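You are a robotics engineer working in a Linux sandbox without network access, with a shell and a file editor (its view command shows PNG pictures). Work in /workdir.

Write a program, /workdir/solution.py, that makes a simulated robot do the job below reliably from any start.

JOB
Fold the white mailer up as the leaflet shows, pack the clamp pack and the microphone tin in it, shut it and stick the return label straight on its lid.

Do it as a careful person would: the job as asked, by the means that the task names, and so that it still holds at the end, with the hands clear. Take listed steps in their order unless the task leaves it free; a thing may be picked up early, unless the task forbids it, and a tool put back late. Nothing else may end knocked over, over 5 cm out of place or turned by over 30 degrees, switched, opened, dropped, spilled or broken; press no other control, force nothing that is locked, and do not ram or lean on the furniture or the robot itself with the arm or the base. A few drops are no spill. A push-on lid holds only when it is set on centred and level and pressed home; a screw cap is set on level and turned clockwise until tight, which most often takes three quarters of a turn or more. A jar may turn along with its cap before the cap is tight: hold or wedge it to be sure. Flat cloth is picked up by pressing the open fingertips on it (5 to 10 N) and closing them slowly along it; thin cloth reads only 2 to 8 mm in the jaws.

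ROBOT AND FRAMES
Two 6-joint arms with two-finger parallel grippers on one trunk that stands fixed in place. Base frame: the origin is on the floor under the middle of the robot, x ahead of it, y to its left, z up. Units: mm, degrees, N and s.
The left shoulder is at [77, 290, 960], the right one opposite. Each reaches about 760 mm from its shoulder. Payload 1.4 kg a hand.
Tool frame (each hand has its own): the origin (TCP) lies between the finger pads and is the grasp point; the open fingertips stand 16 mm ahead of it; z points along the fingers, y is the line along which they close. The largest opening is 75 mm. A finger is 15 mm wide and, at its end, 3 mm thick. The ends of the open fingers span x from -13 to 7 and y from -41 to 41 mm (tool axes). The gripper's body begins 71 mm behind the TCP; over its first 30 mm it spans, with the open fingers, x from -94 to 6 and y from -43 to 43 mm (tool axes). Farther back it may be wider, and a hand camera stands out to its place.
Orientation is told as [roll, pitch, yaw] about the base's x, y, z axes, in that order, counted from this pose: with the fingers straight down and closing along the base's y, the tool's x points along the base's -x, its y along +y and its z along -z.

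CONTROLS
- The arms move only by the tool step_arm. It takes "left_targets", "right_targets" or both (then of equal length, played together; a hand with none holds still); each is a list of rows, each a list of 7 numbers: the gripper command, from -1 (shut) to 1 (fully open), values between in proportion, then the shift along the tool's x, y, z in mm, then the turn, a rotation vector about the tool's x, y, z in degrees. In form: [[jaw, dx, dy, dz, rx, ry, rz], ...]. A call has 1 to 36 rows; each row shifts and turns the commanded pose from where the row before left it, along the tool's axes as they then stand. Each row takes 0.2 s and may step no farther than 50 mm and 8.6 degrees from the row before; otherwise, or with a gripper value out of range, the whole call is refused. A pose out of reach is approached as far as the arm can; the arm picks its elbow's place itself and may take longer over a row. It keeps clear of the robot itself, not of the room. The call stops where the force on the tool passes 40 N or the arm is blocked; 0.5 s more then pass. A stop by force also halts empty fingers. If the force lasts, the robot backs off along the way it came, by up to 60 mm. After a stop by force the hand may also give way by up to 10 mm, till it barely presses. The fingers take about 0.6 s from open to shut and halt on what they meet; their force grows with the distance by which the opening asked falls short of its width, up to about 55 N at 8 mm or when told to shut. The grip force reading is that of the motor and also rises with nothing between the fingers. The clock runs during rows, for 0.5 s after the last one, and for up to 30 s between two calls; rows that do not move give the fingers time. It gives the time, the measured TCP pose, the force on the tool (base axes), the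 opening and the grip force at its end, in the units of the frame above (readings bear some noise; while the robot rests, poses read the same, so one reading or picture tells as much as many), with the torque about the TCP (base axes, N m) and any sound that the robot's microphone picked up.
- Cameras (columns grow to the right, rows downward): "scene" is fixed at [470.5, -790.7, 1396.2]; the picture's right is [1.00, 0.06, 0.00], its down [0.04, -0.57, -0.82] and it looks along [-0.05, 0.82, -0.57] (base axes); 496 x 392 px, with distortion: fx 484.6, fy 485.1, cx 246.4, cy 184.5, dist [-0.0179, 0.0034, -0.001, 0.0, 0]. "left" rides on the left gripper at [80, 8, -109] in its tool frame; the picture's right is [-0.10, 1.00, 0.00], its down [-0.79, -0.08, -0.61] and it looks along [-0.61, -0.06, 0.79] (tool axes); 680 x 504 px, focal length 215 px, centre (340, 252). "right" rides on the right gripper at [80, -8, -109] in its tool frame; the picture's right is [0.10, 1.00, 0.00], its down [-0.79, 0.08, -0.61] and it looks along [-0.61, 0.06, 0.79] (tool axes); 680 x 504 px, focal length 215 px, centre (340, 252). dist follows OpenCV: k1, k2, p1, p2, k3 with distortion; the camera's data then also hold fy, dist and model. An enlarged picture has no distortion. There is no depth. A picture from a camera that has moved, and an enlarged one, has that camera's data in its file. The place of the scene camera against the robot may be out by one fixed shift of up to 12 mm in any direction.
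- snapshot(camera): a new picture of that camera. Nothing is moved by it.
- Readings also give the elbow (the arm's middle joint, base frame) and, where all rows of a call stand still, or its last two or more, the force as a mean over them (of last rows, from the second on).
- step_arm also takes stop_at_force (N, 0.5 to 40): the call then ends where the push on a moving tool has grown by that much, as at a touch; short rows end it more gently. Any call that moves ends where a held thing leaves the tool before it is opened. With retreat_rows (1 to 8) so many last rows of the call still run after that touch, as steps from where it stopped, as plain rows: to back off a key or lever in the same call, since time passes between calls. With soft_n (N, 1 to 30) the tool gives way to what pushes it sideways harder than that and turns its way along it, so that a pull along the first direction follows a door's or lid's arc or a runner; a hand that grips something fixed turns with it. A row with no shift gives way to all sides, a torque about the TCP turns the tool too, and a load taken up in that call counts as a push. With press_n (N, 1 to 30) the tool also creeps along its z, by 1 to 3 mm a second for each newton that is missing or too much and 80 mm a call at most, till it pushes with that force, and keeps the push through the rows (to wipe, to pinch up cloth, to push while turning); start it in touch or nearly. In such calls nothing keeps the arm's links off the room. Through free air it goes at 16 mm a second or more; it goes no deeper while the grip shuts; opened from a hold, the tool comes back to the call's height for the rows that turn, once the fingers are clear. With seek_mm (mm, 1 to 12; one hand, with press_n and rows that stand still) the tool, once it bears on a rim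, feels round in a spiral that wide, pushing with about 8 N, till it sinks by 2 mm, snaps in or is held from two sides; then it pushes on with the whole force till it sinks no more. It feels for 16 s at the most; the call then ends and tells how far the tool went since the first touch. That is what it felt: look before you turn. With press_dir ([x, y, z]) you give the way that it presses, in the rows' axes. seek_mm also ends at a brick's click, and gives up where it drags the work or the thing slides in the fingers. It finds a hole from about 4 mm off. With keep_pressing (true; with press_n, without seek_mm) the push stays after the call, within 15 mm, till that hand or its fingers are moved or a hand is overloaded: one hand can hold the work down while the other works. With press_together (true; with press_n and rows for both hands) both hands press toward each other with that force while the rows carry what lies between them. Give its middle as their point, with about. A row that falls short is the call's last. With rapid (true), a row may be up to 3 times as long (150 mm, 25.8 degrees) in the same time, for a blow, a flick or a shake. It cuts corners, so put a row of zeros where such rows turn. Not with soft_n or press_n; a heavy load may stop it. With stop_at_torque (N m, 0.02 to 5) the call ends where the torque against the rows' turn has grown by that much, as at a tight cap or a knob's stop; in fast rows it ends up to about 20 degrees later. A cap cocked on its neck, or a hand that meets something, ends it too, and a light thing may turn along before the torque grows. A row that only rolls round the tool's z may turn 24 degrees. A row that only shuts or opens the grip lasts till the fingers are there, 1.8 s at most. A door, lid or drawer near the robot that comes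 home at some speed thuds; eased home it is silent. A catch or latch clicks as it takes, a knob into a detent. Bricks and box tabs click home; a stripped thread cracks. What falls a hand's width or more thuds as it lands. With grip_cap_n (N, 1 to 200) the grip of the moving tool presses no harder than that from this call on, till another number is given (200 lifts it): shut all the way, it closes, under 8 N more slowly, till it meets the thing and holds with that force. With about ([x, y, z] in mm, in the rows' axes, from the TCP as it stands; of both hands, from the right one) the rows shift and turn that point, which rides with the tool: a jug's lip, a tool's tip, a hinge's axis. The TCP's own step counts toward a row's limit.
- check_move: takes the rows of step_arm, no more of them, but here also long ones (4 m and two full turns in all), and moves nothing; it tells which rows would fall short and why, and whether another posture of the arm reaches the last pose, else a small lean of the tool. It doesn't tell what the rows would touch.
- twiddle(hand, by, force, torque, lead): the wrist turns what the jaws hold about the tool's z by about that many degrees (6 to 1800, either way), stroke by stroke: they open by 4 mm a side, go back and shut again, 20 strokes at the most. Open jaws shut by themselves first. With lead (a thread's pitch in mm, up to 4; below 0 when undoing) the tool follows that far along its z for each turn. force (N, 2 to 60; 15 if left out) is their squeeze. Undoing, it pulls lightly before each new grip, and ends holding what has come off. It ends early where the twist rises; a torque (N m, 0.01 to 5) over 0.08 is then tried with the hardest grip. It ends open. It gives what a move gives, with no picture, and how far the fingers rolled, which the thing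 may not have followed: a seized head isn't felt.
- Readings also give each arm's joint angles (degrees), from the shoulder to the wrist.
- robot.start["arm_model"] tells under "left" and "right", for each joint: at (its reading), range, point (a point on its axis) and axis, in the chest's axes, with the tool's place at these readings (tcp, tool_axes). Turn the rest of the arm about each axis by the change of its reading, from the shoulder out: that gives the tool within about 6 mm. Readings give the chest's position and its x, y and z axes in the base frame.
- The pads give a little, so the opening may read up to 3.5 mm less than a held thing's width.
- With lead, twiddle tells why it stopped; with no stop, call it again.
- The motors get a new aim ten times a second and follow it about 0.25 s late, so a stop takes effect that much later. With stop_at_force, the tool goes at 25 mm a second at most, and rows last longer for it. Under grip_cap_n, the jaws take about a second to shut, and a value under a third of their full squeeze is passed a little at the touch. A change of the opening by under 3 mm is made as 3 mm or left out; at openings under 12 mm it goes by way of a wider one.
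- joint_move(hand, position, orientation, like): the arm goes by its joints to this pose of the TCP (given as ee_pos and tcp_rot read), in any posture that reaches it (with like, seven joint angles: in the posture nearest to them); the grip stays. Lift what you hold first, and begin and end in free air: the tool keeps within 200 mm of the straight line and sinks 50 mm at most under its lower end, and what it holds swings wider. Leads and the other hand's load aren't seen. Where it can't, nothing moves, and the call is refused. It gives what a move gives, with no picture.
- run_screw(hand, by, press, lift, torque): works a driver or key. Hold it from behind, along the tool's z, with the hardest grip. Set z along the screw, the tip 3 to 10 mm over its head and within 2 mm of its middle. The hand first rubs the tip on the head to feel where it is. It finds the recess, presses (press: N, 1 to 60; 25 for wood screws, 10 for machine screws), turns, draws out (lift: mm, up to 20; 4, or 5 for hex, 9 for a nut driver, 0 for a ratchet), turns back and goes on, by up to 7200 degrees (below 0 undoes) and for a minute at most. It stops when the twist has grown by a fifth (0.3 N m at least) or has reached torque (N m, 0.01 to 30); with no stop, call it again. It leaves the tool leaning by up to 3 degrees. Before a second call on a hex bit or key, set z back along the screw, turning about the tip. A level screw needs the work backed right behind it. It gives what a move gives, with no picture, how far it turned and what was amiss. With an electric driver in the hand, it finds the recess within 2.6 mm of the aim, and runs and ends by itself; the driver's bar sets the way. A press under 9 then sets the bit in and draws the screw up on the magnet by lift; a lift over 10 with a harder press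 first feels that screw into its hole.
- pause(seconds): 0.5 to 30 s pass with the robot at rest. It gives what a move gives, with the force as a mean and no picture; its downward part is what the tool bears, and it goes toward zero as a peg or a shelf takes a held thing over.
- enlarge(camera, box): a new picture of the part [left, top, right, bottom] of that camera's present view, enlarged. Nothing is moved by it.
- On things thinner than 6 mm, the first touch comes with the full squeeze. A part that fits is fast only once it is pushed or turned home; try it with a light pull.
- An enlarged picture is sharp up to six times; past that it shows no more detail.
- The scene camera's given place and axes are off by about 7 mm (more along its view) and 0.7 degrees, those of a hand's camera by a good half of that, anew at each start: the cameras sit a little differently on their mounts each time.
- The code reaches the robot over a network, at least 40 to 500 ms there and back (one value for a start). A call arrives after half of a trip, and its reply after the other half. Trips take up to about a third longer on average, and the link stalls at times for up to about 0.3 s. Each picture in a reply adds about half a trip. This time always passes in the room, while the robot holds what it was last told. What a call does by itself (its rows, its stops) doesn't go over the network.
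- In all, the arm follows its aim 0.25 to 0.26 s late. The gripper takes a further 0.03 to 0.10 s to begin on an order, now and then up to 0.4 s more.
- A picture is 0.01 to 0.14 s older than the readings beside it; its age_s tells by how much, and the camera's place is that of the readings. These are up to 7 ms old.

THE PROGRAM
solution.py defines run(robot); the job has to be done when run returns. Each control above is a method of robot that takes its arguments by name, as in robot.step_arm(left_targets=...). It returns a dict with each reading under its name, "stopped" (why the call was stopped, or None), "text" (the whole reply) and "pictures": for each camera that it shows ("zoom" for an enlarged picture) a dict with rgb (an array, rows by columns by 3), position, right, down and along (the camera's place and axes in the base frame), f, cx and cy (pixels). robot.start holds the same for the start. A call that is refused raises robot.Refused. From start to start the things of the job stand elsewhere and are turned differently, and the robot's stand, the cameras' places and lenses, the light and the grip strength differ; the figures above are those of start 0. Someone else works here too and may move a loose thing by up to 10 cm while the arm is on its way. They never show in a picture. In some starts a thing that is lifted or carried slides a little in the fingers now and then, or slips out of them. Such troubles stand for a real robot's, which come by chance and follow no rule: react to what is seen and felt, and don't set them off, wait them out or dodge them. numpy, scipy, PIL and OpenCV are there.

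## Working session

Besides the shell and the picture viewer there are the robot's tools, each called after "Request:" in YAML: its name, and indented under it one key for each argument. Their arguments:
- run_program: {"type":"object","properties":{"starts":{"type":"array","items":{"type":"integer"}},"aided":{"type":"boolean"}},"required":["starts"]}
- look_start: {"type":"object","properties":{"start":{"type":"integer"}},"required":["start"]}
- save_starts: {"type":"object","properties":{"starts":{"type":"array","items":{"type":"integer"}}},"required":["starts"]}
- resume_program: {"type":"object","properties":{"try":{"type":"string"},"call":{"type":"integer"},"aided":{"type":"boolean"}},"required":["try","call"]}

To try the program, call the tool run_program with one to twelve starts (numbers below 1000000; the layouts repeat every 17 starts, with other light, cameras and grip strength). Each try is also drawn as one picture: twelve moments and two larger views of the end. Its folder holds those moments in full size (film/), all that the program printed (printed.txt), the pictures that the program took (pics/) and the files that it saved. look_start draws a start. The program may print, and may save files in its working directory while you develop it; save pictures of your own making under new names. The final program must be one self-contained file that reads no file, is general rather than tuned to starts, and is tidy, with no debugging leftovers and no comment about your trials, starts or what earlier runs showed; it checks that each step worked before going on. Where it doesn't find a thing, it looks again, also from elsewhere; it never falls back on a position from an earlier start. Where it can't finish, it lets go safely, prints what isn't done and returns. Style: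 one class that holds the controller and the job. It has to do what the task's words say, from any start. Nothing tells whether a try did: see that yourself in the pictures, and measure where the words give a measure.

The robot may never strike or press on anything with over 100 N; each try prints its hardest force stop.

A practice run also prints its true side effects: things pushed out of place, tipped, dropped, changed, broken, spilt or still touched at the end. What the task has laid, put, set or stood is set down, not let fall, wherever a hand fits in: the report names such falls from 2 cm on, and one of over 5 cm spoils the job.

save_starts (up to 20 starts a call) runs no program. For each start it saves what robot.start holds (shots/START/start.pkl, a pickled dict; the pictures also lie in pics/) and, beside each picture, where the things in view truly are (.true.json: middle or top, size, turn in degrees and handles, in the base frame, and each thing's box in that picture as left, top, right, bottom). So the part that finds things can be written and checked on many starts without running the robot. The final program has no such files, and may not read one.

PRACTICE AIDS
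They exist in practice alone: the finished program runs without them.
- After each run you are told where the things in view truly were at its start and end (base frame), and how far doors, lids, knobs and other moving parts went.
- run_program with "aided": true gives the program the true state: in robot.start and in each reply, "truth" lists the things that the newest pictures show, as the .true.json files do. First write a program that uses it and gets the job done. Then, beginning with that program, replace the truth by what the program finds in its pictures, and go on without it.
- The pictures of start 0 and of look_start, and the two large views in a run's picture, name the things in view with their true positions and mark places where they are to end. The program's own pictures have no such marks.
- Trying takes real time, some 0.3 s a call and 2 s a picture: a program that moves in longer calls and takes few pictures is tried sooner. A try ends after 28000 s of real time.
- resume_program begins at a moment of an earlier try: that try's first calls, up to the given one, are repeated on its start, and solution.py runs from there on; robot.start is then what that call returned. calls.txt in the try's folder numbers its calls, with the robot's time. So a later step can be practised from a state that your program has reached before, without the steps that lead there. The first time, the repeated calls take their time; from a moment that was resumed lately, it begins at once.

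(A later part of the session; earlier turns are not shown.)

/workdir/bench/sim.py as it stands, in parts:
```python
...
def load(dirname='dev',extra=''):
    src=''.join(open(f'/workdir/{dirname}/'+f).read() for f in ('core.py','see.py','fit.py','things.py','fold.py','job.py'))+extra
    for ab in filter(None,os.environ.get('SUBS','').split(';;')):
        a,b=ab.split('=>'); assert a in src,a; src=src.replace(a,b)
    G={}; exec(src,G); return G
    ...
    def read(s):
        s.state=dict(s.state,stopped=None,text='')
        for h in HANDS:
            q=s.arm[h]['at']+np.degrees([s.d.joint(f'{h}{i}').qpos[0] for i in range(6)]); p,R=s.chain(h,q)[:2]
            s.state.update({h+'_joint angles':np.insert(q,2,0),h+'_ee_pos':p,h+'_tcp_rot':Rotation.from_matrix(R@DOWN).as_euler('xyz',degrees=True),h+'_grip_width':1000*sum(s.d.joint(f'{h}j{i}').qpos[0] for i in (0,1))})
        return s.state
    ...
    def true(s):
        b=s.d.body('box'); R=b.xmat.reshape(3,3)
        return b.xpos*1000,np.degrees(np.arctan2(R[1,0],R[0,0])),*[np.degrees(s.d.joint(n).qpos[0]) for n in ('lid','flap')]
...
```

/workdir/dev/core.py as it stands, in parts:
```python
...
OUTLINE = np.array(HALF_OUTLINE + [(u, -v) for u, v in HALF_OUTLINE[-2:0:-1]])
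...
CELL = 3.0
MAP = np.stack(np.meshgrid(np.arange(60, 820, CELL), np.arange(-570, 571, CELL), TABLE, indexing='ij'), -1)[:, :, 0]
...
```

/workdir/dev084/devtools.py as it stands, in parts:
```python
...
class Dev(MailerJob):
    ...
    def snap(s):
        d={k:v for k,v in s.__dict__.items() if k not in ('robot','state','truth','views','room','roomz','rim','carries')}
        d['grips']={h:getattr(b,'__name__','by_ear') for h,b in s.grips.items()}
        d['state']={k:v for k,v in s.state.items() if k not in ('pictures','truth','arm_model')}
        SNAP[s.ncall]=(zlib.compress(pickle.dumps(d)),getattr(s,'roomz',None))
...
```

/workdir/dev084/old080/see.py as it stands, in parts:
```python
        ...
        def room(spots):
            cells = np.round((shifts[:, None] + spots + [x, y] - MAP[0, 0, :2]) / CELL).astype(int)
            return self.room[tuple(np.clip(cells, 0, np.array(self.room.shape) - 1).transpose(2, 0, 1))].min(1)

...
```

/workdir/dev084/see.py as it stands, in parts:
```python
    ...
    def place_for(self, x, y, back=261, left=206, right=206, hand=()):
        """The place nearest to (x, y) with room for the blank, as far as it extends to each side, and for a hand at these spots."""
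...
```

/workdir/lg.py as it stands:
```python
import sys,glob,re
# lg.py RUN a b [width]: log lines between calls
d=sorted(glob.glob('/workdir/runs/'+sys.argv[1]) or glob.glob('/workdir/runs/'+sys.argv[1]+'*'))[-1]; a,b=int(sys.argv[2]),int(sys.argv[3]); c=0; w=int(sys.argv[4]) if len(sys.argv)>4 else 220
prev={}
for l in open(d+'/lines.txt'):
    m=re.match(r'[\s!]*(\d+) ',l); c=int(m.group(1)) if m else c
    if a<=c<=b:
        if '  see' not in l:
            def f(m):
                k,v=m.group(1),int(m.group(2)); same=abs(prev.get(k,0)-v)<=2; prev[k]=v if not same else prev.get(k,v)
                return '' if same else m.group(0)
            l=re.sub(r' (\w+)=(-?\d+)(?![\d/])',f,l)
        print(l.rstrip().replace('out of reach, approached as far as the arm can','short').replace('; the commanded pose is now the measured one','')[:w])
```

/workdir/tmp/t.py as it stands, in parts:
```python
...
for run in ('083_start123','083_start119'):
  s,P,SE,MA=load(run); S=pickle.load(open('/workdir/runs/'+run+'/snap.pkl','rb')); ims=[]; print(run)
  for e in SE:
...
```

```bash
cd /workdir; python3 lg.py 093_start146 325 410 210; echo; python3 lg.py 093_start152 1 250 170 | grep -v flat
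```

```text
325   see q0.46 moved 3 err 2,-1,-0
329   see q0.40 moved 1 err 3,-1,0
331 gripped L(-49,46,34) d(-2,2,-4) r(0,0,-0) F(0,0,3) w2 F=89 LFe=95 RFe=96 LBe=90 |box 5,-1,2 y0 t0
335 pinched R(76,-94,56) d(4,-4,-0) r(-2,-1,-1) F(0,1,-2) w2 RBe=29 Lo=13 Ro=4 |box 4,3,23 y-1 t14
337 bent R(79,-80,27) d(2,5,-2) r(-0,-0,0) F(-2,-3,1) w2 RBe=102 Lo=5 |box 6,-5,2 y0 t0
344   see q0.40 moved 6 err 2,0,1 RBe=51
344 > right back ear @349,-12,-1 |box 2,0,2 y1 t0
348 sweep 180 1.4N lag 1 R(77,-50,7) d(4,6,-1) r(1,-1,-0) F(-4,-3,2) w0 RBe=172 |box 2,0,2 y1 t0
353   see q0.44 moved 1 err 3,-1,1 RBe=94
353 > right back ear @348,-11,-1 |box 3,-1,2 y1 t0
356 gripped L(-52,41,32) d(1,0,4) r(-1,-0,0) F(2,-1,0) w2 |box 1,-1,2 y-0 t0
361   see q0.45 moved 3 err 2,-1,-0 B=-0/-0
365 gripped R(81,-82,29) d(0,1,-3) r(0,0,-0) F(-1,-2,1) w2 RBe=88 |box 2,-1,1 y-0 t0
366 lifted R(43,-82,42) d(2,2,-3) r(0,-1,0) F(-3,-1,9) w2 B=59 |box 2,-0,1 y1 t0
370 gripped R(67,-81,37) d(0,0,-1) r(0,0,-0) F(-5,-3,0) w2 B=24 |box 3,1,2 y1 t0
371 swung R(28,-81,33) d(2,0,0) r(-0,-1,-0) F(1,-0,5) w2 B=81 |box 3,1,1 y1 t0
377   see q0.34 moved 3 err 0,-1,1 B=82/81
377 > back @348,-9,-1 |box 0,-1,1 y1 t0
381 carried R(25,-83,36) d(-10,-12,-13) r(-2,2,-1) F(0,2,3) w2 RBe=71 |box 24,15,5 y-15 t3
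   poor fit -0.06
384   see q0.20 moved 24 err 7,1,0
385 tilted R(25,-91,28) d(0,3,3) r(1,0,0) F(3,2,3) w2 B=90 RBe=86 Ro=12 |box 7,-1,18 y-1 t11
386 under L(-19,182,12) d(3,-1,11) r(0,-1,-0) F(4,2,-2) w0 |box 7,-1,18 y-1 t11
387 down L(-19,174,20) d(3,1,8) r(0,-1,0) F(3,2,-2) w0 B=81 Lo=16 Ro=5 Lt=6 Li=5 |box 6,1,3 y0 t1
389 a L(-17,77,93) d(1,0,6) r(0,-1,0) F(3,2,-0) w9 B=87 Lo=90 Lt=10 Li=8 |box 6,1,2 y0 t0
390   see q0.32 moved 9 err -2,4,1 Lo=85/90
391 b L(-13,68,62) d(4,-1,-1) r(1,-1,1) F(-4,6,4) w64 Lt=38 Li=13 |box -2,4,1 y1 t0
392 d L(-13,74,34) d(4,-2,14) r(-0,-1,-0) F(2,1,1) w30 Lt=99 Li=39 |box -2,4,1 y1 t0
393 f L(-13,75,24) d(4,-3,-1) r(0,-1,-1) F(-3,2,2) w33 LFe=90 Li=59 |box -2,4,1 y-0 t0
   ! 394 stopped in row 15 (left hand): the held thing left the tool
395 i L(-5,81,25) d(-4,-0,-1) r(1,1,-1) F(0,0,-1) w8 Lt=76 Li=105 |box 2,3,2 y-1 t0
396 j L(-6,84,23) d(-3,-4,2) r(-2,1,1) F(1,-2,8) w8 |box 2,3,1 y-1 t0
397 squeezed L(-6,81,25) d(-3,-1,-1) r(-0,1,1) F(-3,0,-2) w9 |box 2,3,2 y-1 t0
398 open L(-6,81,24) d(-3,-1,-0) r(-0,1,1) F(1,0,0) w30 Li=102 |box 2,3,1 y-1 t0
   ! 401 heard: click
401 pressed L(-14,69,53) d(5,-3,7) r(-2,-1,-0) F(2,-1,9) w0 Lt=85 Li=94 |box 2,3,1 y-1 t0
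402 STOPPED a pose is out of reach |box 2,3,2 y-1 t0

 68   see q0.37 moved 3 err 3,-1,-0
 71 steered L(166,33,1) d(-19,18,0) r(4,5,0) F(-2,2,2) w0 R(-73,-138,-0) d(11,-1,1) r(-1,-2,1) F(-2,-3,4) w0  |box 45,-53,2 y-28 t0
 73 steered L(157,41,1) d(-30,29,-0) r(5,6,0) F(4,-3,2) w0 R(-70,-136,-0) d(18,-4,1) r(-1,-3,1) F(-4,-2,3) w0  |box 47,-49,2 y-27 t0
blank 0.7356533 [309. -15. 740.] 0.0
 83   see q0.48 moved 4 err 2,1,1
target [315. -17. 740.] from [311.1 -17.9 740. ] 0.570236731013834
blank 0.7329207 [309. -18. 740.] 0.0
 90   see q0.48 moved 2 err 2,1,1
calibrated on 16 views to [1.7 1.7 1.7 2.2] [-1.7 -0.1  0.6  4.3 -0.9  2.5  4.2 -6.  -2.3 -0.2  0.  -0.1 -0.5 -0.4  0.9  1.9 -2.9  0.4 -0.   2.4 -4.5 -0.1 -0.1 -0. ]
gauge 0.6 [-9.7  3.5]
148   see q0.44 moved 2 err 2,-0,-0
   dodge right 3
152 pinch 0.03 30N 14N R(-70,-42,2) d(-2,-3,-0) r(0,1,0) F(-3,-1,27) w71  |box 6,-0,1 y-0 t0
154 tilt 0N R(-39,-41,7) d(-24,-4,21) r(-3,7,-2) F(2,-0,25) w16 |box 5,-0,1 y-0 t0
166   see q0.45 moved 2 err 2,-0,-0 F=1/1
166 > front @314,-19,1 |box 2,-0,1 y-0 t0
172   see q0.39 moved 2 err -0,1,-1
   dodge right 3
176 pinch 0.03 30N 14N R(-72,-42,1) d(1,-3,0) r(0,1,-0) F(-4,0,28) w68 |box 4,1,1 y0 t0
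178 tilt 0N R(-56,-41,17) d(-10,-4,10) r(-1,3,-1) F(-0,1,28) w47 F=20 |box 5,1,1 y0 t0
190   see q0.44 moved 3 err 3,-0,-0 F=21
190 > front @319,-20,2  |box 3,-0,2 y-0 t0
194   see q0.42 moved 2 err 4,0,-0
   dodge right 15
210 sweep 138 3.9N lag 3 R(-23,-47,37) d(1,2,-4) r(0,0,0) F(-7,-2,5) w0 F=128 |box 5,0,1 y-0 t0
211 sweep 138 4.9N lag 2 R(-22,-47,36) d(-1,2,-3) r(0,0,0) F(-5,-2,2) w0 |box 5,0,1 y-0 t0
231   see q0.41 moved 2 err 3,-0,-1 F=94/94 LFe=-43/-42 RFe=-43/-42
231 > front @320,-20,2 F=94 LFe=-42 RFe=-42 |box 3,-0,2 y-1 t0
235   see q0.44 moved 1 err 3,1,-1
237 gripped L(-47,46,35) d(-2,1,-5) r(1,0,0) F(-0,2,1) w3 |box 4,1,2 y-1 t0
238 carried L(-47,46,36) d(1,3,-1) r(1,-1,-0) F(1,-1,0) w3 F=91 |box 5,0,2 y1 t0
240   see q0.45 moved 2 err 5,-2,-0
   ! 244 right hand short: row 17 (row 17: the arm would meet the other arm; short by 7.0 mm and 0
   ! 245 right hand short: row 1 (row 1: the arm would meet the other arm; short by 28.0 mm and 0.
245 trouble in front_ear: right hand short: row 1 (row 1: the arm would meet the other arm; short by 28.0 mm and 0.0 degrees) L(-55,45,35) d(0,0,0) r(0,0,0) F(1,-1,9) w3 
```

```bash
cd /workdir; cat dry.py; cat dev/plan.py; cat show.py
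```

```text
# dry.py layout[,layout] [lim] [exp.py]: run the job on a perfect fake robot, report clearances per call
import sys,types,traceback
exec(open('/workdir/dev/plan.py').read())
src=''.join(open('/workdir/dev/'+f).read() for f in ('core.py','see.py','fit.py','things.py','fold.py','job.py','devtools.py'))+'\nMARK=""\n'+open(sys.argv[3] if len(sys.argv)>3 else '/workdir/dev/all.py').read()
G={}; exec(src,G); ROOMS=pickle.load(open('/workdir/tmp/rooms.pkl','rb'))
def short(a): return {v:a[k] for k,v in G['SHORT'].items()}
class Dry(G['MailerJob']):
    lim=float(sys.argv[2]) if len(sys.argv)>2 else 4
    def __init__(d,k):
        d.q={}; d.ncall=0; d.out={}; d.k=k
        super().__init__(Rb); d.state=dict(d.state); d.room,d.T,d.box_p,d.box_R=ROOMS[k]; d.obst=[]
        t=d.T['return label']; M=turn(z=(t['yaw']+180)%180-90); d.lab=(A(*t['centre']),M); d.obst.append(('feeder',d.lab[0]+M@A(41,0,-38),M,A(60,59,37.5)))
        a,b=[A(*d.T[n]['centre']) for n in ('clamp pack','microphone tin')]; M=turn(z=np.degrees(np.arctan2(*(a-b)[1::-1])))
        d.obst+=[('tray',(a+b)/2-A(0,0,8),M,A(100,55,4)),('pack',a,M,A(22,28,8.5)),('tin',b,M,A(23,23,8.5))]
        for h in HANDS: d.goal[h]=d.full(d.park(h)); d.q[h]=ik(h,*d.park(h))[0]
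        d.cur={h:(*d.tip(h),0) for h in HANDS}
    def joints(d,h): return d.q[h] if h in d.q else super().joints(h)
    def tip(d,h): return d.goal[h][:2] if hasattr(d,'goal') else super().tip(h)
    def body(d,P,r): return min((boxd([P[:,0]-165,np.abs(P[:,2]-875)-15,np.abs(P[:,1])-420])-r)[:-16].min(),(boxd([np.hypot(P[:,0]-60,np.abs(P[:,1])-300)-55,np.abs(P[:,2]-950)-70])-r)[:-22].min())
    def hindrance(d,h,poses):
        T=d.track(h,poses,40,8); q=d.joints(h)
        for p,R,j in T or []:
            q=d.solve(h,p,R,q)[0]
            if d.body(*hand_pts(s,h,p+R@TIP,R,j,q)[:2])<8: return 'body'
        return 'out of reach' if T is None else ''
    def move(d,left=None,right=None,jaw=None,step=30.,swing=7.,rest=0,**o):
        st=[f for f in traceback.extract_stack()[1:-1] if f.name not in('go','achieve','settle','attempt')]; where=' '.join(f.name for f in st[-2:])+f':{st[-1].lineno}'
        d.ncall+=1; d.jaw.update(jaw or {}); paths={h:d.off_body(h,p) for h,p in zip(HANDS,(left,right)) if p}; T={h:d.track(h,p,step,swing) for h,p in paths.items()}; w={}
        for h in T:
            if T[h] is None: w[h[0]+'UNREACH']=-[k for k in range(len(paths[h])) if d.track(h,paths[h][:k+1],step,swing) is None][0]; T[h]=[]; d.q[h]=ik(h,*paths[h][-1][:2])[0]
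        s.box_p,s.box_R=d.box_p,d.box_R; n=max([len(t) for t in T.values()]+[0])
        X=card(short(d.angle)); names=np.concatenate([[n]*len(x) for n,x in X.items()]); Xw=np.concatenate(list(X.values()))
        for k in range(n):
            for h in T:
                if T[h]:
                    p,R,j=T[h][min(k,len(T[h])-1)]; d.q[h]=d.solve(h,p,R,d.joints(h))[0]; d.cur[h]=(p+R@TIP,R,j)
            for h in T if (n-1-k)%2==0 else []:
                o_=G['OTHER'][h]; P,r,dep=hand_pts(s,h,*d.cur[h],d.joints(h)); f,b,_=hand_sdf(s,o_,*d.goal[o_][:2],d.jaw[o_],d.joints(o_),P) if o_ not in T else hand_sdf(s,o_,*d.cur[o_],d.joints(o_),P)
                c=[('arm',(np.minimum(f,b)-r).min()-(0 if 'label' in where or 'lid' in where else 18)),('board',d.body(P,r)-4),('joint',d.margin(h,d.joints(h))+1)]
                c+=[(nm,(boxd((np.abs((P-c0)@M)-hs).T)-r).min()) for nm,c0,M,hs in d.obst if not any(x in where for x in ('pick','take_label','put_in','set_down'))]
                if st[-1].name in ('aside','back_up','guide','lift','over_flap','stick_label','take_label','show_label','pick','find') or 'back=' in (st[-1].line or ''):
                    f,b,_=hand_sdf(s,h,*d.cur[h],d.joints(h),Xw); c.append((':'+names[np.minimum(f+4,b).argmin()],np.minimum(f+4,b).min()))
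                for nm,v in c: w[h[0]+nm]=min(w.get(h[0]+nm,999),v)
        for h in paths:
            d.goal[h]=d.full(paths[h][-1]); d.jaw[h]=d.cur[h][2]; d.cur[h]=(*d.goal[h][:2],d.jaw[h])
        for h in HANDS: d.state[h+'_grip_width']=getattr(d,'w',51)
        for k,v in w.items():
            if v<d.lim: OUT.setdefault((where,k),{}).setdefault(d.k,[]).append(v)
    def say(d,*a):
        if 'trouble' in a[0] or 'STOP' in a[0]: print(d.k,a[0])
        if a[0]=='squeezed': d.clicks+=1
    def log(d,*a):
        if 'dodge' in a[0] or 'target' in a[0]: print(d.k,traceback.extract_stack()[-6].name,*a)
    def see(d,*a,**k):
        if 'flap' in a: d.angle['flap']=max(d.angle['flap'],45)
    def view(d,*a): return {}
    def look(d,*a): return {}
    look_at=look
    def calibrate(d):
        for h in HANDS: d.go(h,d.park(h))
    locate_blank=calibrate
    def steer(d,target,press): super().steer(target,press); d.box_p,d.box_R=target,np.eye(3)
    def match(d,pic,n,origin,*a):
        if len(a)>3: return 1,origin,0
        t=d.T[n]; return 1,A(*t['centre'][:2],origin[2]),(t['yaw'] if n!='return label' else (t['yaw']+180)%180-90)
    def refind(d,h,n,p,yaw):
        d.w=48 if 'tin' in n else 40 if abs((d.goal[h][1][:,1]@turn(z=yaw)[:,0]))<0.5 else 56; print(d.k,'grip 56') if d.w==56 and 'pack' in n else 0; return p,0
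    def is_packed(d,*a): return True
    def find_label(d,h): return d.find(h,'return label',815.5)[:2]
    def label_on_lid(d): d.inspect('lid'); return 0
OUT={}
for k in (range(17) if sys.argv[1]=='all' else eval('['+sys.argv[1]+']')):
    d=Dry(k)
    try: G['experiment'](d)
    except Exception as e: print(k,'ERR',e,[f'{f.name}:{f.lineno}' for f in traceback.extract_tb(e.__traceback__)][-4:])
for (where,k),v in OUT.items(): print(where,k,' '.join(f'{n}:{min(x):.0f}' for n,x in v.items()) if len(v)<7 else f'x{len(v)} {min(map(min,v.values())):.0f}..{max(map(min,v.values())):.0f}')
# offline design toolkit: exec(open('dev/plan.py').read())
import pickle,numpy as np,cv2
exec(''.join(open('/workdir/dev/'+f).read() for f in ('core.py','fit.py')))
np.set_printoptions(precision=1,suppress=True,linewidth=200)
A=lambda *a: np.array(a,float)
def sd(a): return np.sin(np.radians(a))
def cd(a): return np.cos(np.radians(a))
def mirror(poly): return poly+[(u,-v) for u,v in poly[::-1]]
PAN={'base':(None,(0,0),(0,0),mirror([(51.4,83.3),(-51.4,83.3)])),
 'F':('base',(-51.4,0),(-1,0),mirror([(-51.4,80.8),(-109,80.8)])),
 'B':('base',(51.4,0),(1,0),mirror([(108.6,80.8),(51.4,80.8)])),
 'lid':('B',(108.6,0),(1,0),mirror([(208.5,73.1),(108.6,73.1)])),
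 'flap':('lid',(208.5,0),(1,0),mirror([(260.3,46),(254,61.2),(239,67.6),(208.5,67.6)]))}
for n,g in (('L',1),('R',-1)):
    f=lambda poly:[(u,g*v) for u,v in poly][::g]
    PAN[n+'Fe']=('F',(0,80*g),(0,g),f([(-55,80),(-55,124),(-59.2,127.7),(-91.3,127.6),(-105.6,102.7),(-107,80)]))
    PAN[n+'Be']=('B',(0,80*g),(0,g),f([(107,80),(105.6,102.7),(91.3,127.6),(59.2,127.7),(55,124),(55,80)]))
    PAN[n+'o']=('base',(0,83.3*g),(0,g),f([(53.3,83.3),(53.3,140.3),(-53.3,140.3),(-53.3,83.3)]))
    PAN[n+'t']=(n+'o',(0,140.3*g),(0,g),f([(49.1,140.3),(49.1,147.1),(-49.1,147.1),(-49.1,140.3)]))
    PAN[n+'i']=(n+'t',(0,147.1*g),(0,g),f([(49,147.1),(45.9,202.5),(-45.9,202.5),(-49,147.1)]))
    PAN[n+'w']=('lid',(0,71.7*g),(0,g),f([(203,71.7),(185.5,120.4),(154.2,120.4),(130.8,104.6),(116,87.3),(110,71.7)]))
def frames(ang):
    out={}
    for n,(par,piv,o,poly) in PAN.items():
        if par is None: out[n]=(np.eye(3),np.zeros(3)); continue
        M=turn(*(ang.get(n,0)*np.cross(A(*o,0),A(0,0,1)))); c=A(*piv,1.5); R,t=out[par]
        out[n]=(R@M,t+R@(c-M@c))
    return out
def on(ang,n,u,v,z=1.5):
    R,t=frames(ang)[n]; return R@A(u,v,z)+t
PTS={}
for n,(par,piv,o,poly) in PAN.items():
    P=np.array(poly,np.float32); e=[a+(b-a)*k for a,b in zip(P,np.roll(P,-1,0)) for k in np.arange(0,1,4/max(4,np.linalg.norm(b-a)))]
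    g=[(u,v) for u in np.arange(P[:,0].min(),P[:,0].max(),6) for v in np.arange(P[:,1].min(),P[:,1].max(),6) if cv2.pointPolygonTest(P,(float(u),float(v)),False)>0]
    X=np.array(e+g); PTS[n]=np.c_[X,np.full(len(X),1.5)]
def seg(X,a,b):
    a=np.array(a,float); d=np.array(b,float)-a; t=np.clip((X-a)@d/(d@d+1e-9),0,1); return np.linalg.norm(X-a-t[:,None]*d,axis=1)
def boxd(q): q=np.array(q); return np.linalg.norm(np.maximum(q,0),axis=0)+np.minimum(q.max(0),0)
def finger_sdf(X,jaw):
    x,y,d=X[:,0],np.abs(X[:,1])-jaw/2,16-X[:,2]
    return boxd([np.maximum(-d,d-72),np.maximum(x-7,(-4-d*0.98-x)*0.714),np.maximum(-y,(y-2.5-0.24*d)*0.97)])
def caps(s,h,p,R,q):
    W=lambda *x:p+R@(A(*x)-TIP); g=SIDE[h]
    c=[(W(-44,0,-90),W(-44,0,-160),30),(W(-16,0,-122),W(70,8*g,-122),12),(W(80,8*g-10,-114),W(80,8*g+10,-114),20)]
    if q is not None:
        _,_,P,ax=s.chain(h,q); m=W(-44,0,-166)
        c+=[(m,P[3],34),(m,m+(P[4]-m)*1.9,32),(P[3]-ax[3]*20,P[3]+ax[3]*20,36),(P[3],P[2],40),(P[2],P[1],45)]
    return c
def hand_sdf(s,h,p,R,jaw,q,Xw,skip=0):
    X=(Xw-p)@R+TIP; f=finger_sdf(X,jaw)
    b=boxd([np.abs(X[:,0]+44)-50,np.abs(X[:,1])-max(45,jaw/2+24),np.abs(X[:,2]+69)-16])
    for a,e,r in caps(s,h,p,R,q): b=np.minimum(b,seg(Xw,a,e)-r)
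    return f,b,X
def hand_pts(s,h,p,R,jaw,q):
    P=[(x,g*(jaw/2+t*(2.5+0.24*d)),16-d) for d in (0,12,25,40,55,70) for x in np.linspace(7,-4-d*0.98,2+d//20) for g in (1,-1) for t in (0,1)]
    w=max(45,jaw/2+24); P+=[(x,y,z) for x in (-94,-69,-44,-19,6) for y in (-w,-w/2,0,w/2,w) for z in (-53,-85)]
    dep=16-np.array(P)[:,2]; P=(np.array(P)-TIP)@R.T+p; r=np.zeros(len(P))
    for a,e,rr in caps(s,h,p,R,q):
        n=2+int(np.linalg.norm(e-a)/30); P=np.r_[P,np.linspace(a,e,n)]; r=np.r_[r,[rr]*n]; dep=np.r_[dep,[99]*n]
    return P,r,dep
class Rb: start=pickle.load(open('/workdir/shots/0/start.pkl','rb'))
s=MailerJob(Rb); s.box_p=A(365,0,740); s.box_R=np.eye(3)
def ik(h,p,R,q=None):
    if q is None:
        best=None
        for roll in (0,-70,70):
            q0=s.arm[h]['at'].copy(); q0[1]=60;q0[2]=70;q0[3]=30; q0[5]=roll; r=s.solve(h,p-R@TIP,R,q0)
            if best is None or r[1]<best[1]-0.01: best=r
            if best[1]<0.1: break
        return best
    return s.solve(h,p-R@TIP,R,q)
def card(ang,pose=None):
    Fr=frames(ang); X={n:PTS[n]@R.T+t for n,(R,t) in Fr.items()}
    if pose: X={n:x@pose[0].T+pose[1] for n,x in X.items()}
    return {n:x@s.box_R.T+s.box_p for n,x in X.items()}
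def check(h,pl,R,jaw,ang,touch=(),other=None,q=None,near=14,pose=None,X=None):
    """pl in box frame; returns dict of clearances"""
    p=s.at(*pl); q,miss=ik(h,p,R,q); o={'miss':miss,'joint':s.margin(h,q) if miss<1 else -miss,'q':q}
    X=X or card(ang,pose); names=np.concatenate([[n]*len(x) for n,x in X.items()]); Xw=np.concatenate(list(X.values()))
    f,b,L=hand_sdf(s,h,p,R,jaw,q,Xw)
    t=np.isin(names,list(touch)); f=np.where(t,99,f)
    d=np.minimum(f,b)-1.5; k=d.argmin(); o['card']=d[k]; o['who']=names[k]+('f' if f[k]<b[k] else 'b')
    P,r,dep=hand_pts(s,h,p,R,jaw,q); m=dep>near
    o['table']=(P[m,2]-r[m]-743).min()
    o['board']=(boxd([P[:,0]-165,np.abs(P[:,2]-875)-15,np.abs(P[:,1])-420])-r)[:-16].min()
    if other:
        h2,pl2,R2,j2,q2=other; f,b,_=hand_sdf(s,h2,s.at(*pl2),R2,j2,q2,P); o['arm']=(np.minimum(f,b)-r).min()
    return o
def fmt(o): return ' '.join(f'{k}={v:.0f}' if k!='who' else f'({v})' for k,v in o.items() if k not in('q','miss'))
def ori(az,lean,roll):
    """body leans toward azimuth az (box frame, 0=+u back, 90=left, 180=robot); roll 0: camera on top, 180: underneath"""
    return s.box_R@turn(z=az)@turn(y=lean)@turn(z=roll)@DOWN
def draw(items,ang,views=((180,30),(90,0),(180,0),(180,89)),size=380,half=220,centre=(0,0,70),pose=None):
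    ims=[]
    for az,el in views:
        e=s.box_R@A(cd(az)*cd(el),sd(az)*cd(el),sd(el)); rt=unit(np.cross(A(0,0,1),e)); up=np.cross(e,rt); c=s.at(*centre); polys=[]
        pr=lambda X:np.c_[size/2+(X-c)@rt*size/2/half,size/2-(X-c)@up*size/2/half]
        for n,(R,t) in frames(ang).items():
            X=np.c_[PAN[n][3],np.full(len(PAN[n][3]),1.5)]@R.T+t
            if pose: X=X@pose[0].T+pose[1]
            X=X@s.box_R.T+s.box_p; polys.append((X,(190,220,230)))
        for h,pl,R,jaw,q in items:
            p=s.at(*pl); col=(200,120,60) if h=='left' else (60,60,200); W=lambda P:(np.array(P,float)-TIP)@R.T+p
            for g in (1,-1): polys.append((W([(x,g*(jaw/2+t*(2.5+.24*d)),16-d) for d in (0,70) for x in (7,-4-.98*d) for t in (0,1)]),col))
            w=max(45,jaw/2+24); polys.append((W([(x,y,z) for x in (-94,6) for y in (-w,w) for z in (-53,-85)]),col))
            for a,b,r in caps(s,h,p,R,q):
                k=np.array([rt*cd(t)+up*sd(t) for t in range(0,360,30)])*r; polys.append((np.r_[a+k,b+k],col))
        im=np.full((size,size,3),255,np.uint8)
        cv2.polylines(im,[pr(np.array([A(165,y,z) if x else A(100,y,z) for x,y,z in ((1,-400,860),(1,400,860),(1,400,890),(0,400,890),(0,-400,890),(1,-400,890))])).astype(np.int32)],True,(0,150,0))
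        for X,col in sorted(polys,key=lambda a:(a[0]@e).mean()):
            H=cv2.convexHull(pr(X).astype(np.int32)); o=im.copy(); cv2.fillConvexPoly(o,H,col); im=cv2.addWeighted(o,.55,im,.45,0); cv2.polylines(im,[H],True,(0,0,0),1,cv2.LINE_AA)
        ims.append(im)
    return np.hstack(ims)
def opt(fun,lo,hi,n=150,it=250,seed=0):
    rng=np.random.default_rng(seed); lo=A(*lo); hi=A(*hi); X=lo+(hi-lo)*rng.random((n,len(lo))); Y=[fun(x) for x in X]; out=[]
    for k in np.argsort(Y)[::-1][:2]:
        x,y=X[k],Y[k]
        for i in range(it//2):
            z=np.clip(x+(hi-lo)*rng.normal(size=len(lo))*0.12*(1-i/(it//2))**1.5,lo,hi); w=fun(z)
            if w>y: x,y=z,w
        out.append((y,x))
    return sorted(out,key=lambda a:-a[0])
def score(c): return min(c['joint']*1.5,c['card'],c['table']+8,c['board']-10,c.get('arm',99)-15)
def union(states):
    Xs=[card(a) for a in states]; return {n:np.concatenate([X[n] for X in Xs]) for n in Xs[0] if n!='base' and any(a.get(n,0)!=0 or n in('B','lid','flap','F') or n[1:] in('w','Be','Fe') for a in states)}
import sys,glob,pickle,cv2,numpy as np
# show.py run a-b[,c-d] [cams lrs] [cols]: montage of the logged pictures with calls in these ranges
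d=sorted(glob.glob('/workdir/runs/'+sys.argv[1]) or glob.glob('/workdir/runs/'+sys.argv[1].strip('-')+'*'))[-1]
L=pickle.load(open(d+'/log.pkl','rb'))[0]; cams=sys.argv[3] if len(sys.argv)>3 else 'lrs'
rg=[[int(x) for x in r.split('-')] for r in sys.argv[2].split(',')]
sel=[i for i,p in enumerate(L) if any(r[0]<=p['call']<=r[-1] for r in rg) and p['cam'][0] in cams]
n=len(sel); cols=int(sys.argv[4]) if len(sys.argv)>4 else (3 if n<=9 else 4 if n<=16 else 5); w=min(520,1560//cols); h=int(w*0.75)
ims=[]
for i in sel:
    im=cv2.resize(cv2.imdecode(L[i]['pic']['jpg'],1),(w,h),interpolation=cv2.INTER_AREA); im=(255*(im/255.)**0.8).astype(np.uint8)
    cv2.putText(im,f"c{L[i]['call']} {L[i]['cam'][0]} {L[i]['tag'][-22:]}",(5,16),0,0.5,(0,255,0),2); ims.append(im)
while len(ims)%cols and n>cols: ims.append(np.zeros_like(ims[0]))
cv2.imwrite('/workdir/tmp/a.jpg',np.vstack([np.hstack(ims[k:k+cols]) for k in range(0,len(ims),cols)])); print(d,n)
```

View /workdir/runs/093_start146/film.png

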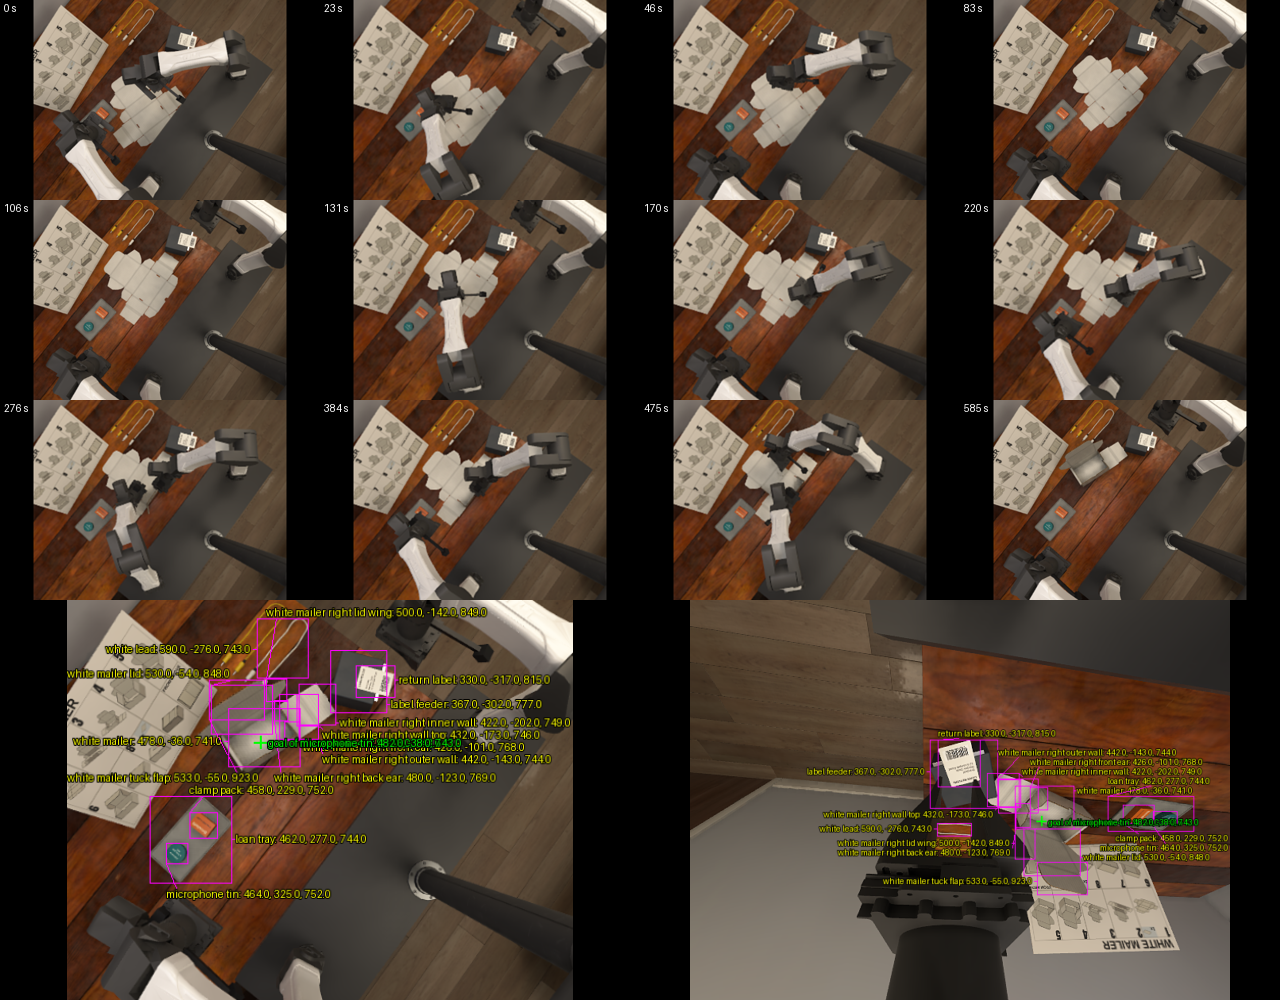

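```bash
cd /workdir; cat > tmp/room.py <<'EOF'
# room.py globs : room maps with the places that place_for picks
import sys,glob,pickle,zlib
exec(open('/workdir/dev/plan.py').read())
src=''.join(open('/workdir/dev/'+f).read() for f in ('core.py','see.py','fit.py','things.py','fold.py','job.py')); G={}; exec(src,G)
j=G['MailerJob'](Rb); ims=[]
for d in sorted(sum([glob.glob('/workdir/runs/'+g) for g in sys.argv[1].split(',')],[]),key=lambda d:int(d.split('start')[-1])%17):
    S=pickle.load(open(d+'/snap.pkl','rb')); z=S[max(S)][1]
    if not z: continue
    j.room=np.frombuffer(zlib.decompress(z),np.int8).reshape(MAP.shape[:2]).astype(float)
    im=np.dstack([np.where(j.room>0,200,60)]*3).astype(np.uint8); im=cv2.resize(im,None,fx=1.3,fy=1.3,interpolation=cv2.INTER_NEAREST)
    P=eval(sys.argv[2]) if len(sys.argv)>2 else [(378,-8,261,206,206),(390,-8,100,220,206),(384,35,100,100,206),(388,42,100,100,100)]
    o=[]
    for a,c in zip(P,[(0,0,255),(0,160,0),(255,0,0),(0,200,200)]):
        p=j.place_for(*a); o.append('%d,%d'%tuple(p[:2])); X=(np.clip(OUTLINE,[-109 if a[2]>200 else -53,-a[4]],[a[2],a[3]])+p[:2]-MAP[0,0,:2])/CELL*1.3
        cv2.polylines(im,[np.int32(X[:,::-1])],True,c)
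    k=int(d.split('start')[-1]); im=np.ascontiguousarray(im[::-1,::-1]); cv2.putText(im,'%d L%d'%(k,k%17),(5,20),0,0.6,(0,255,0),2); ims.append(im); print(k,k%17,' '.join(o))
while len(ims)%3: ims.append(0*ims[0])
cv2.imwrite('/workdir/tmp/a.jpg',np.vstack([np.hstack(ims[k:k+3]) for k in range(0,len(ims),3)]))
EOF
python3 tmp/room.py '093_*,084_*'
```

```text
136 0 378,-8 390,-8 384,35 387,42
137 1 378,-8 390,-8 384,35 387,42
138 2 366,1 381,22 384,35 387,42
139 3 378,-8 390,-8 384,35 387,42
140 4 378,-8 390,-8 384,35 387,42
141 5 378,-8 390,-8 384,35 387,42
142 6 378,-20 390,-20 384,35 387,42
144 8 378,-35 390,-35 384,35 387,42
146 10 339,-14 450,-56 384,35 387,42
148 12 378,-8 390,-8 384,35 387,42
149 13 369,-8 390,-8 384,35 387,42
152 16 315,-8 390,-8 384,35 387,42
```

View /workdir/tmp/a.jpg

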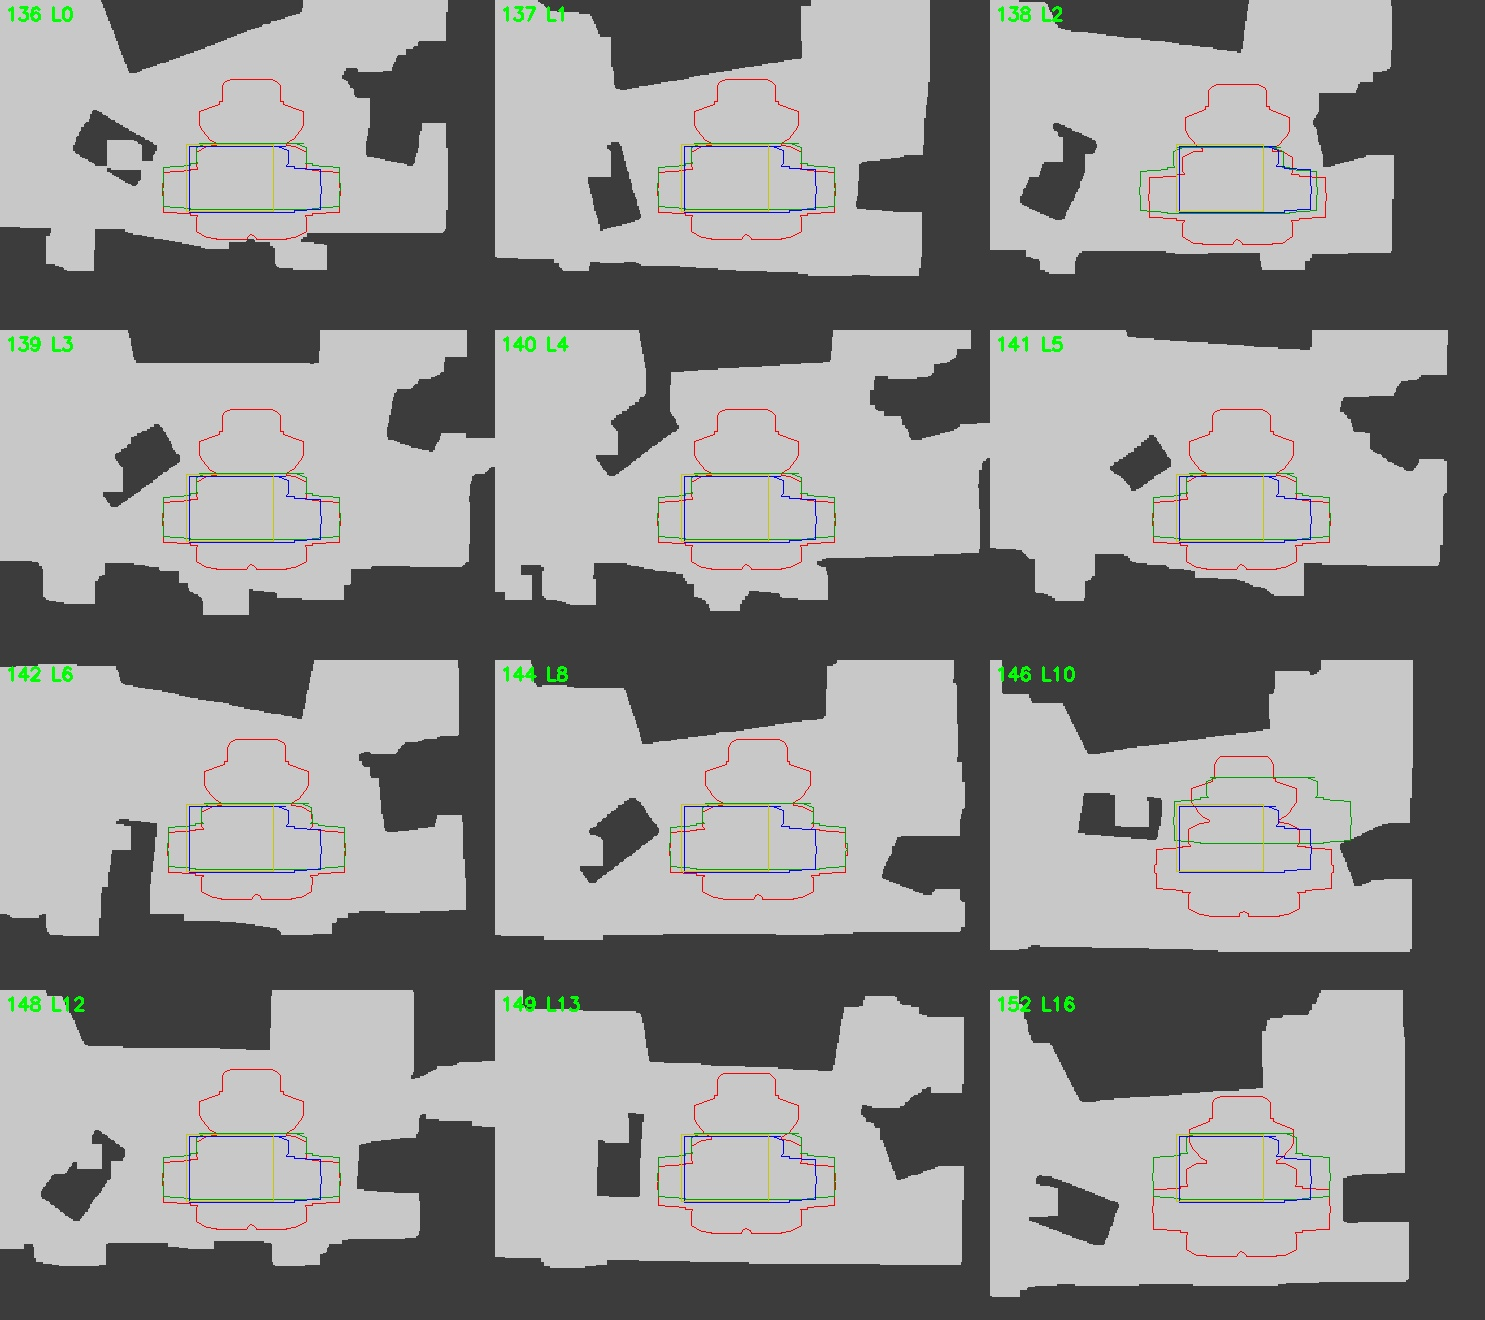

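```bash
cd /workdir; for r in 080 081 082 083; do python3 sumr.py $r | grep -E "^==|STOP" | cut -c1-170; done; python3 - <<'EOF'
import json,glob
for k in (16,10):
    f=glob.glob(f'/workdir/shots/{k}/*/*scene*.true.json')+glob.glob(f'/workdir/shots/{k}/*scene*.true.json')
    t=json.load(open(f[0]))
    t=t if isinstance(t,list) else t.get('things',t)
    print(k,[(x['name'],x.get('centre'),x.get('size')) for x in t if 'mailer' not in x['name']])
EOF
```

```text
== 1 (layout 1) front front LFE LBE LBE RFE RBE RBE LO RO | minq 0.00 | last call 346
== 5 (layout 5) front front LFE LBE LBE RFE RBE RBE LO RO LW LW RW RW lid lid | minq 0.00 | last call 558
== 10 (layout 10) front front LFE LBE LBE RFE RBE RBE LO | minq 0.00 | last call 344
== 13 (layout 13) front front LFE LBE LBE RFE RBE RBE LO RO LW LW RW RW lid lid | minq 0.00 | last call 567
== 17 (layout 0) front front LFE LBE LBE RFE RBE RBE back LO LO | minq 0.20 | last call 333
== 21 (layout 4) front front LFE LBE LBE RFE RBE RBE back LO LO | minq 0.16 | last call 334
== 33 (layout 16)  | minq 0.43 | last call 162
    162 STOPPED the blank cannot be brought to the working place RFe=1 Ro=1 |box 2,1,1 y0 t0
== 102 (layout 0) front front LFE LBE LBE RFE RBE RBE back LO RO LW LW RW RW flap lid lid | minq 0.09 | last call 627
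    627 STOPPED a pose is out of reach F=90 lid=71 flap=102 RFe=89 RBe=89 Ro=90 Lt=84 Rt=84 Ri=96 Lw=90 Rw=91 |box -0,2,1 y-0 t0
== 104 (layout 2) front front LFE LBE LBE RFE RBE RBE back LO LO LO LO LO LO | minq 0.10 | last call 538
    538 STOPPED the left wall is not latched F=77 B=74 RFe=95 RBe=82 Lt=28 Li=67 Rw=1 |box 4,-4,1 y1 t0
== 106 (layout 4) front front LFE LBE LBE RFE RFE RFE RFE | minq 0.41 | last call 310
    310 STOPPED the right front ear is not folded F=87 LFe=97 RFe=-24 LBe=94 Lo=1 Ro=4 |box 1,-0,2 y1 t0
== 112 (layout 10) front front LFE LBE LBE RFE RBE RBE back back | minq 0.15 | last call 381
    381 STOPPED the mailer does not look as it should F=91 B=82 RFe=96 LBe=89 RBe=95 Lw=1 Rw=1 |box -40,-14,1 y7 t0
== 118 (layout 16) front front LFE LBE LBE RFE RBE RBE back LO | minq 0.08 | last call 452
    452 STOPPED the mailer does not look as it should LFe=81 RFe=94 LBe=90 RBe=82 Lo=4 Ro=1 Rt=1 Ri=1 |box -11,-1,24 y-4 t26
== 119 (layout 0) front front RFE LFE LBE LBE RBE RBE back LO RO LW LW RW RW flap | minq 0.14 | last call 556
    556 STOPPED the mailer does not look as it should  |box 39,-70,-687 y30 t90
== 121 (layout 2) front front RFE LFE LBE LBE RBE RBE RBE RBE RBE back LO RO LW LW RW RW flap lid lid lid | minq 0.04 | last call 704
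    704 STOPPED the lid is not folded F=89 lid=69 flap=104 LFe=89 RFe=89 LBe=90 RBe=90 Lo=90 Ro=90 Lt=82 Rt=81 Li=98 Ri=98 Lw=91 Rw=91 |box 1,-3,1 y-0 t0
== 123 (layout 4) front front RFE LFE LBE LBE RBE RBE back back LO RO LW LW LW LW LW LW | minq 0.14 | last call 563
    563 STOPPED the left wing is not folded F=90 B=91 lid=2 LFe=90 RFe=90 RBe=90 Ro=90 Rt=83 Li=97 Ri=96 Rw=1 |box 1,-8,1 y-1 t0
== 126 (layout 7) front front RFE LFE LBE LBE RBE RBE back LO RO LW LW RW RW flap lid | minq 0.15 | last call 607
== 129 (layout 10) front front front RFE LFE LBE LBE RBE RBE back LO RO RO RO RO RO RO | minq 0.19 | last call 557
    557 STOPPED the right wall is not latched F=91 B=90 lid=-1 LFe=90 LBe=90 Lo=90 Lt=82 Li=99 Ri=25 Lw=-1 Rw=1 |box 2,1,1 y-0 t0
16 [('clamp pack', [346.0, 419.0, 752.0], [56.0, 40.0, 17.0]), ('microphone tin', [310.0, 330.0, 752.0], [48.0, 48.0, 17.0]), ('return label', [298.0, -301.0, 815.0], [60.0, 85.0, 0.0]), ('loan tray', [328.0, 375.0, 744.0], [110.0, 200.0, 8.0])]
10 [('clamp pack', [449.0, 230.0, 752.0], [56.0, 40.0, 17.0]), ('microphone tin', [461.0, 325.0, 752.0], [48.0, 48.0, 17.0]), ('return label', [330.0, -317.0, 815.0], [60.0, 85.0, 0.0])]
```

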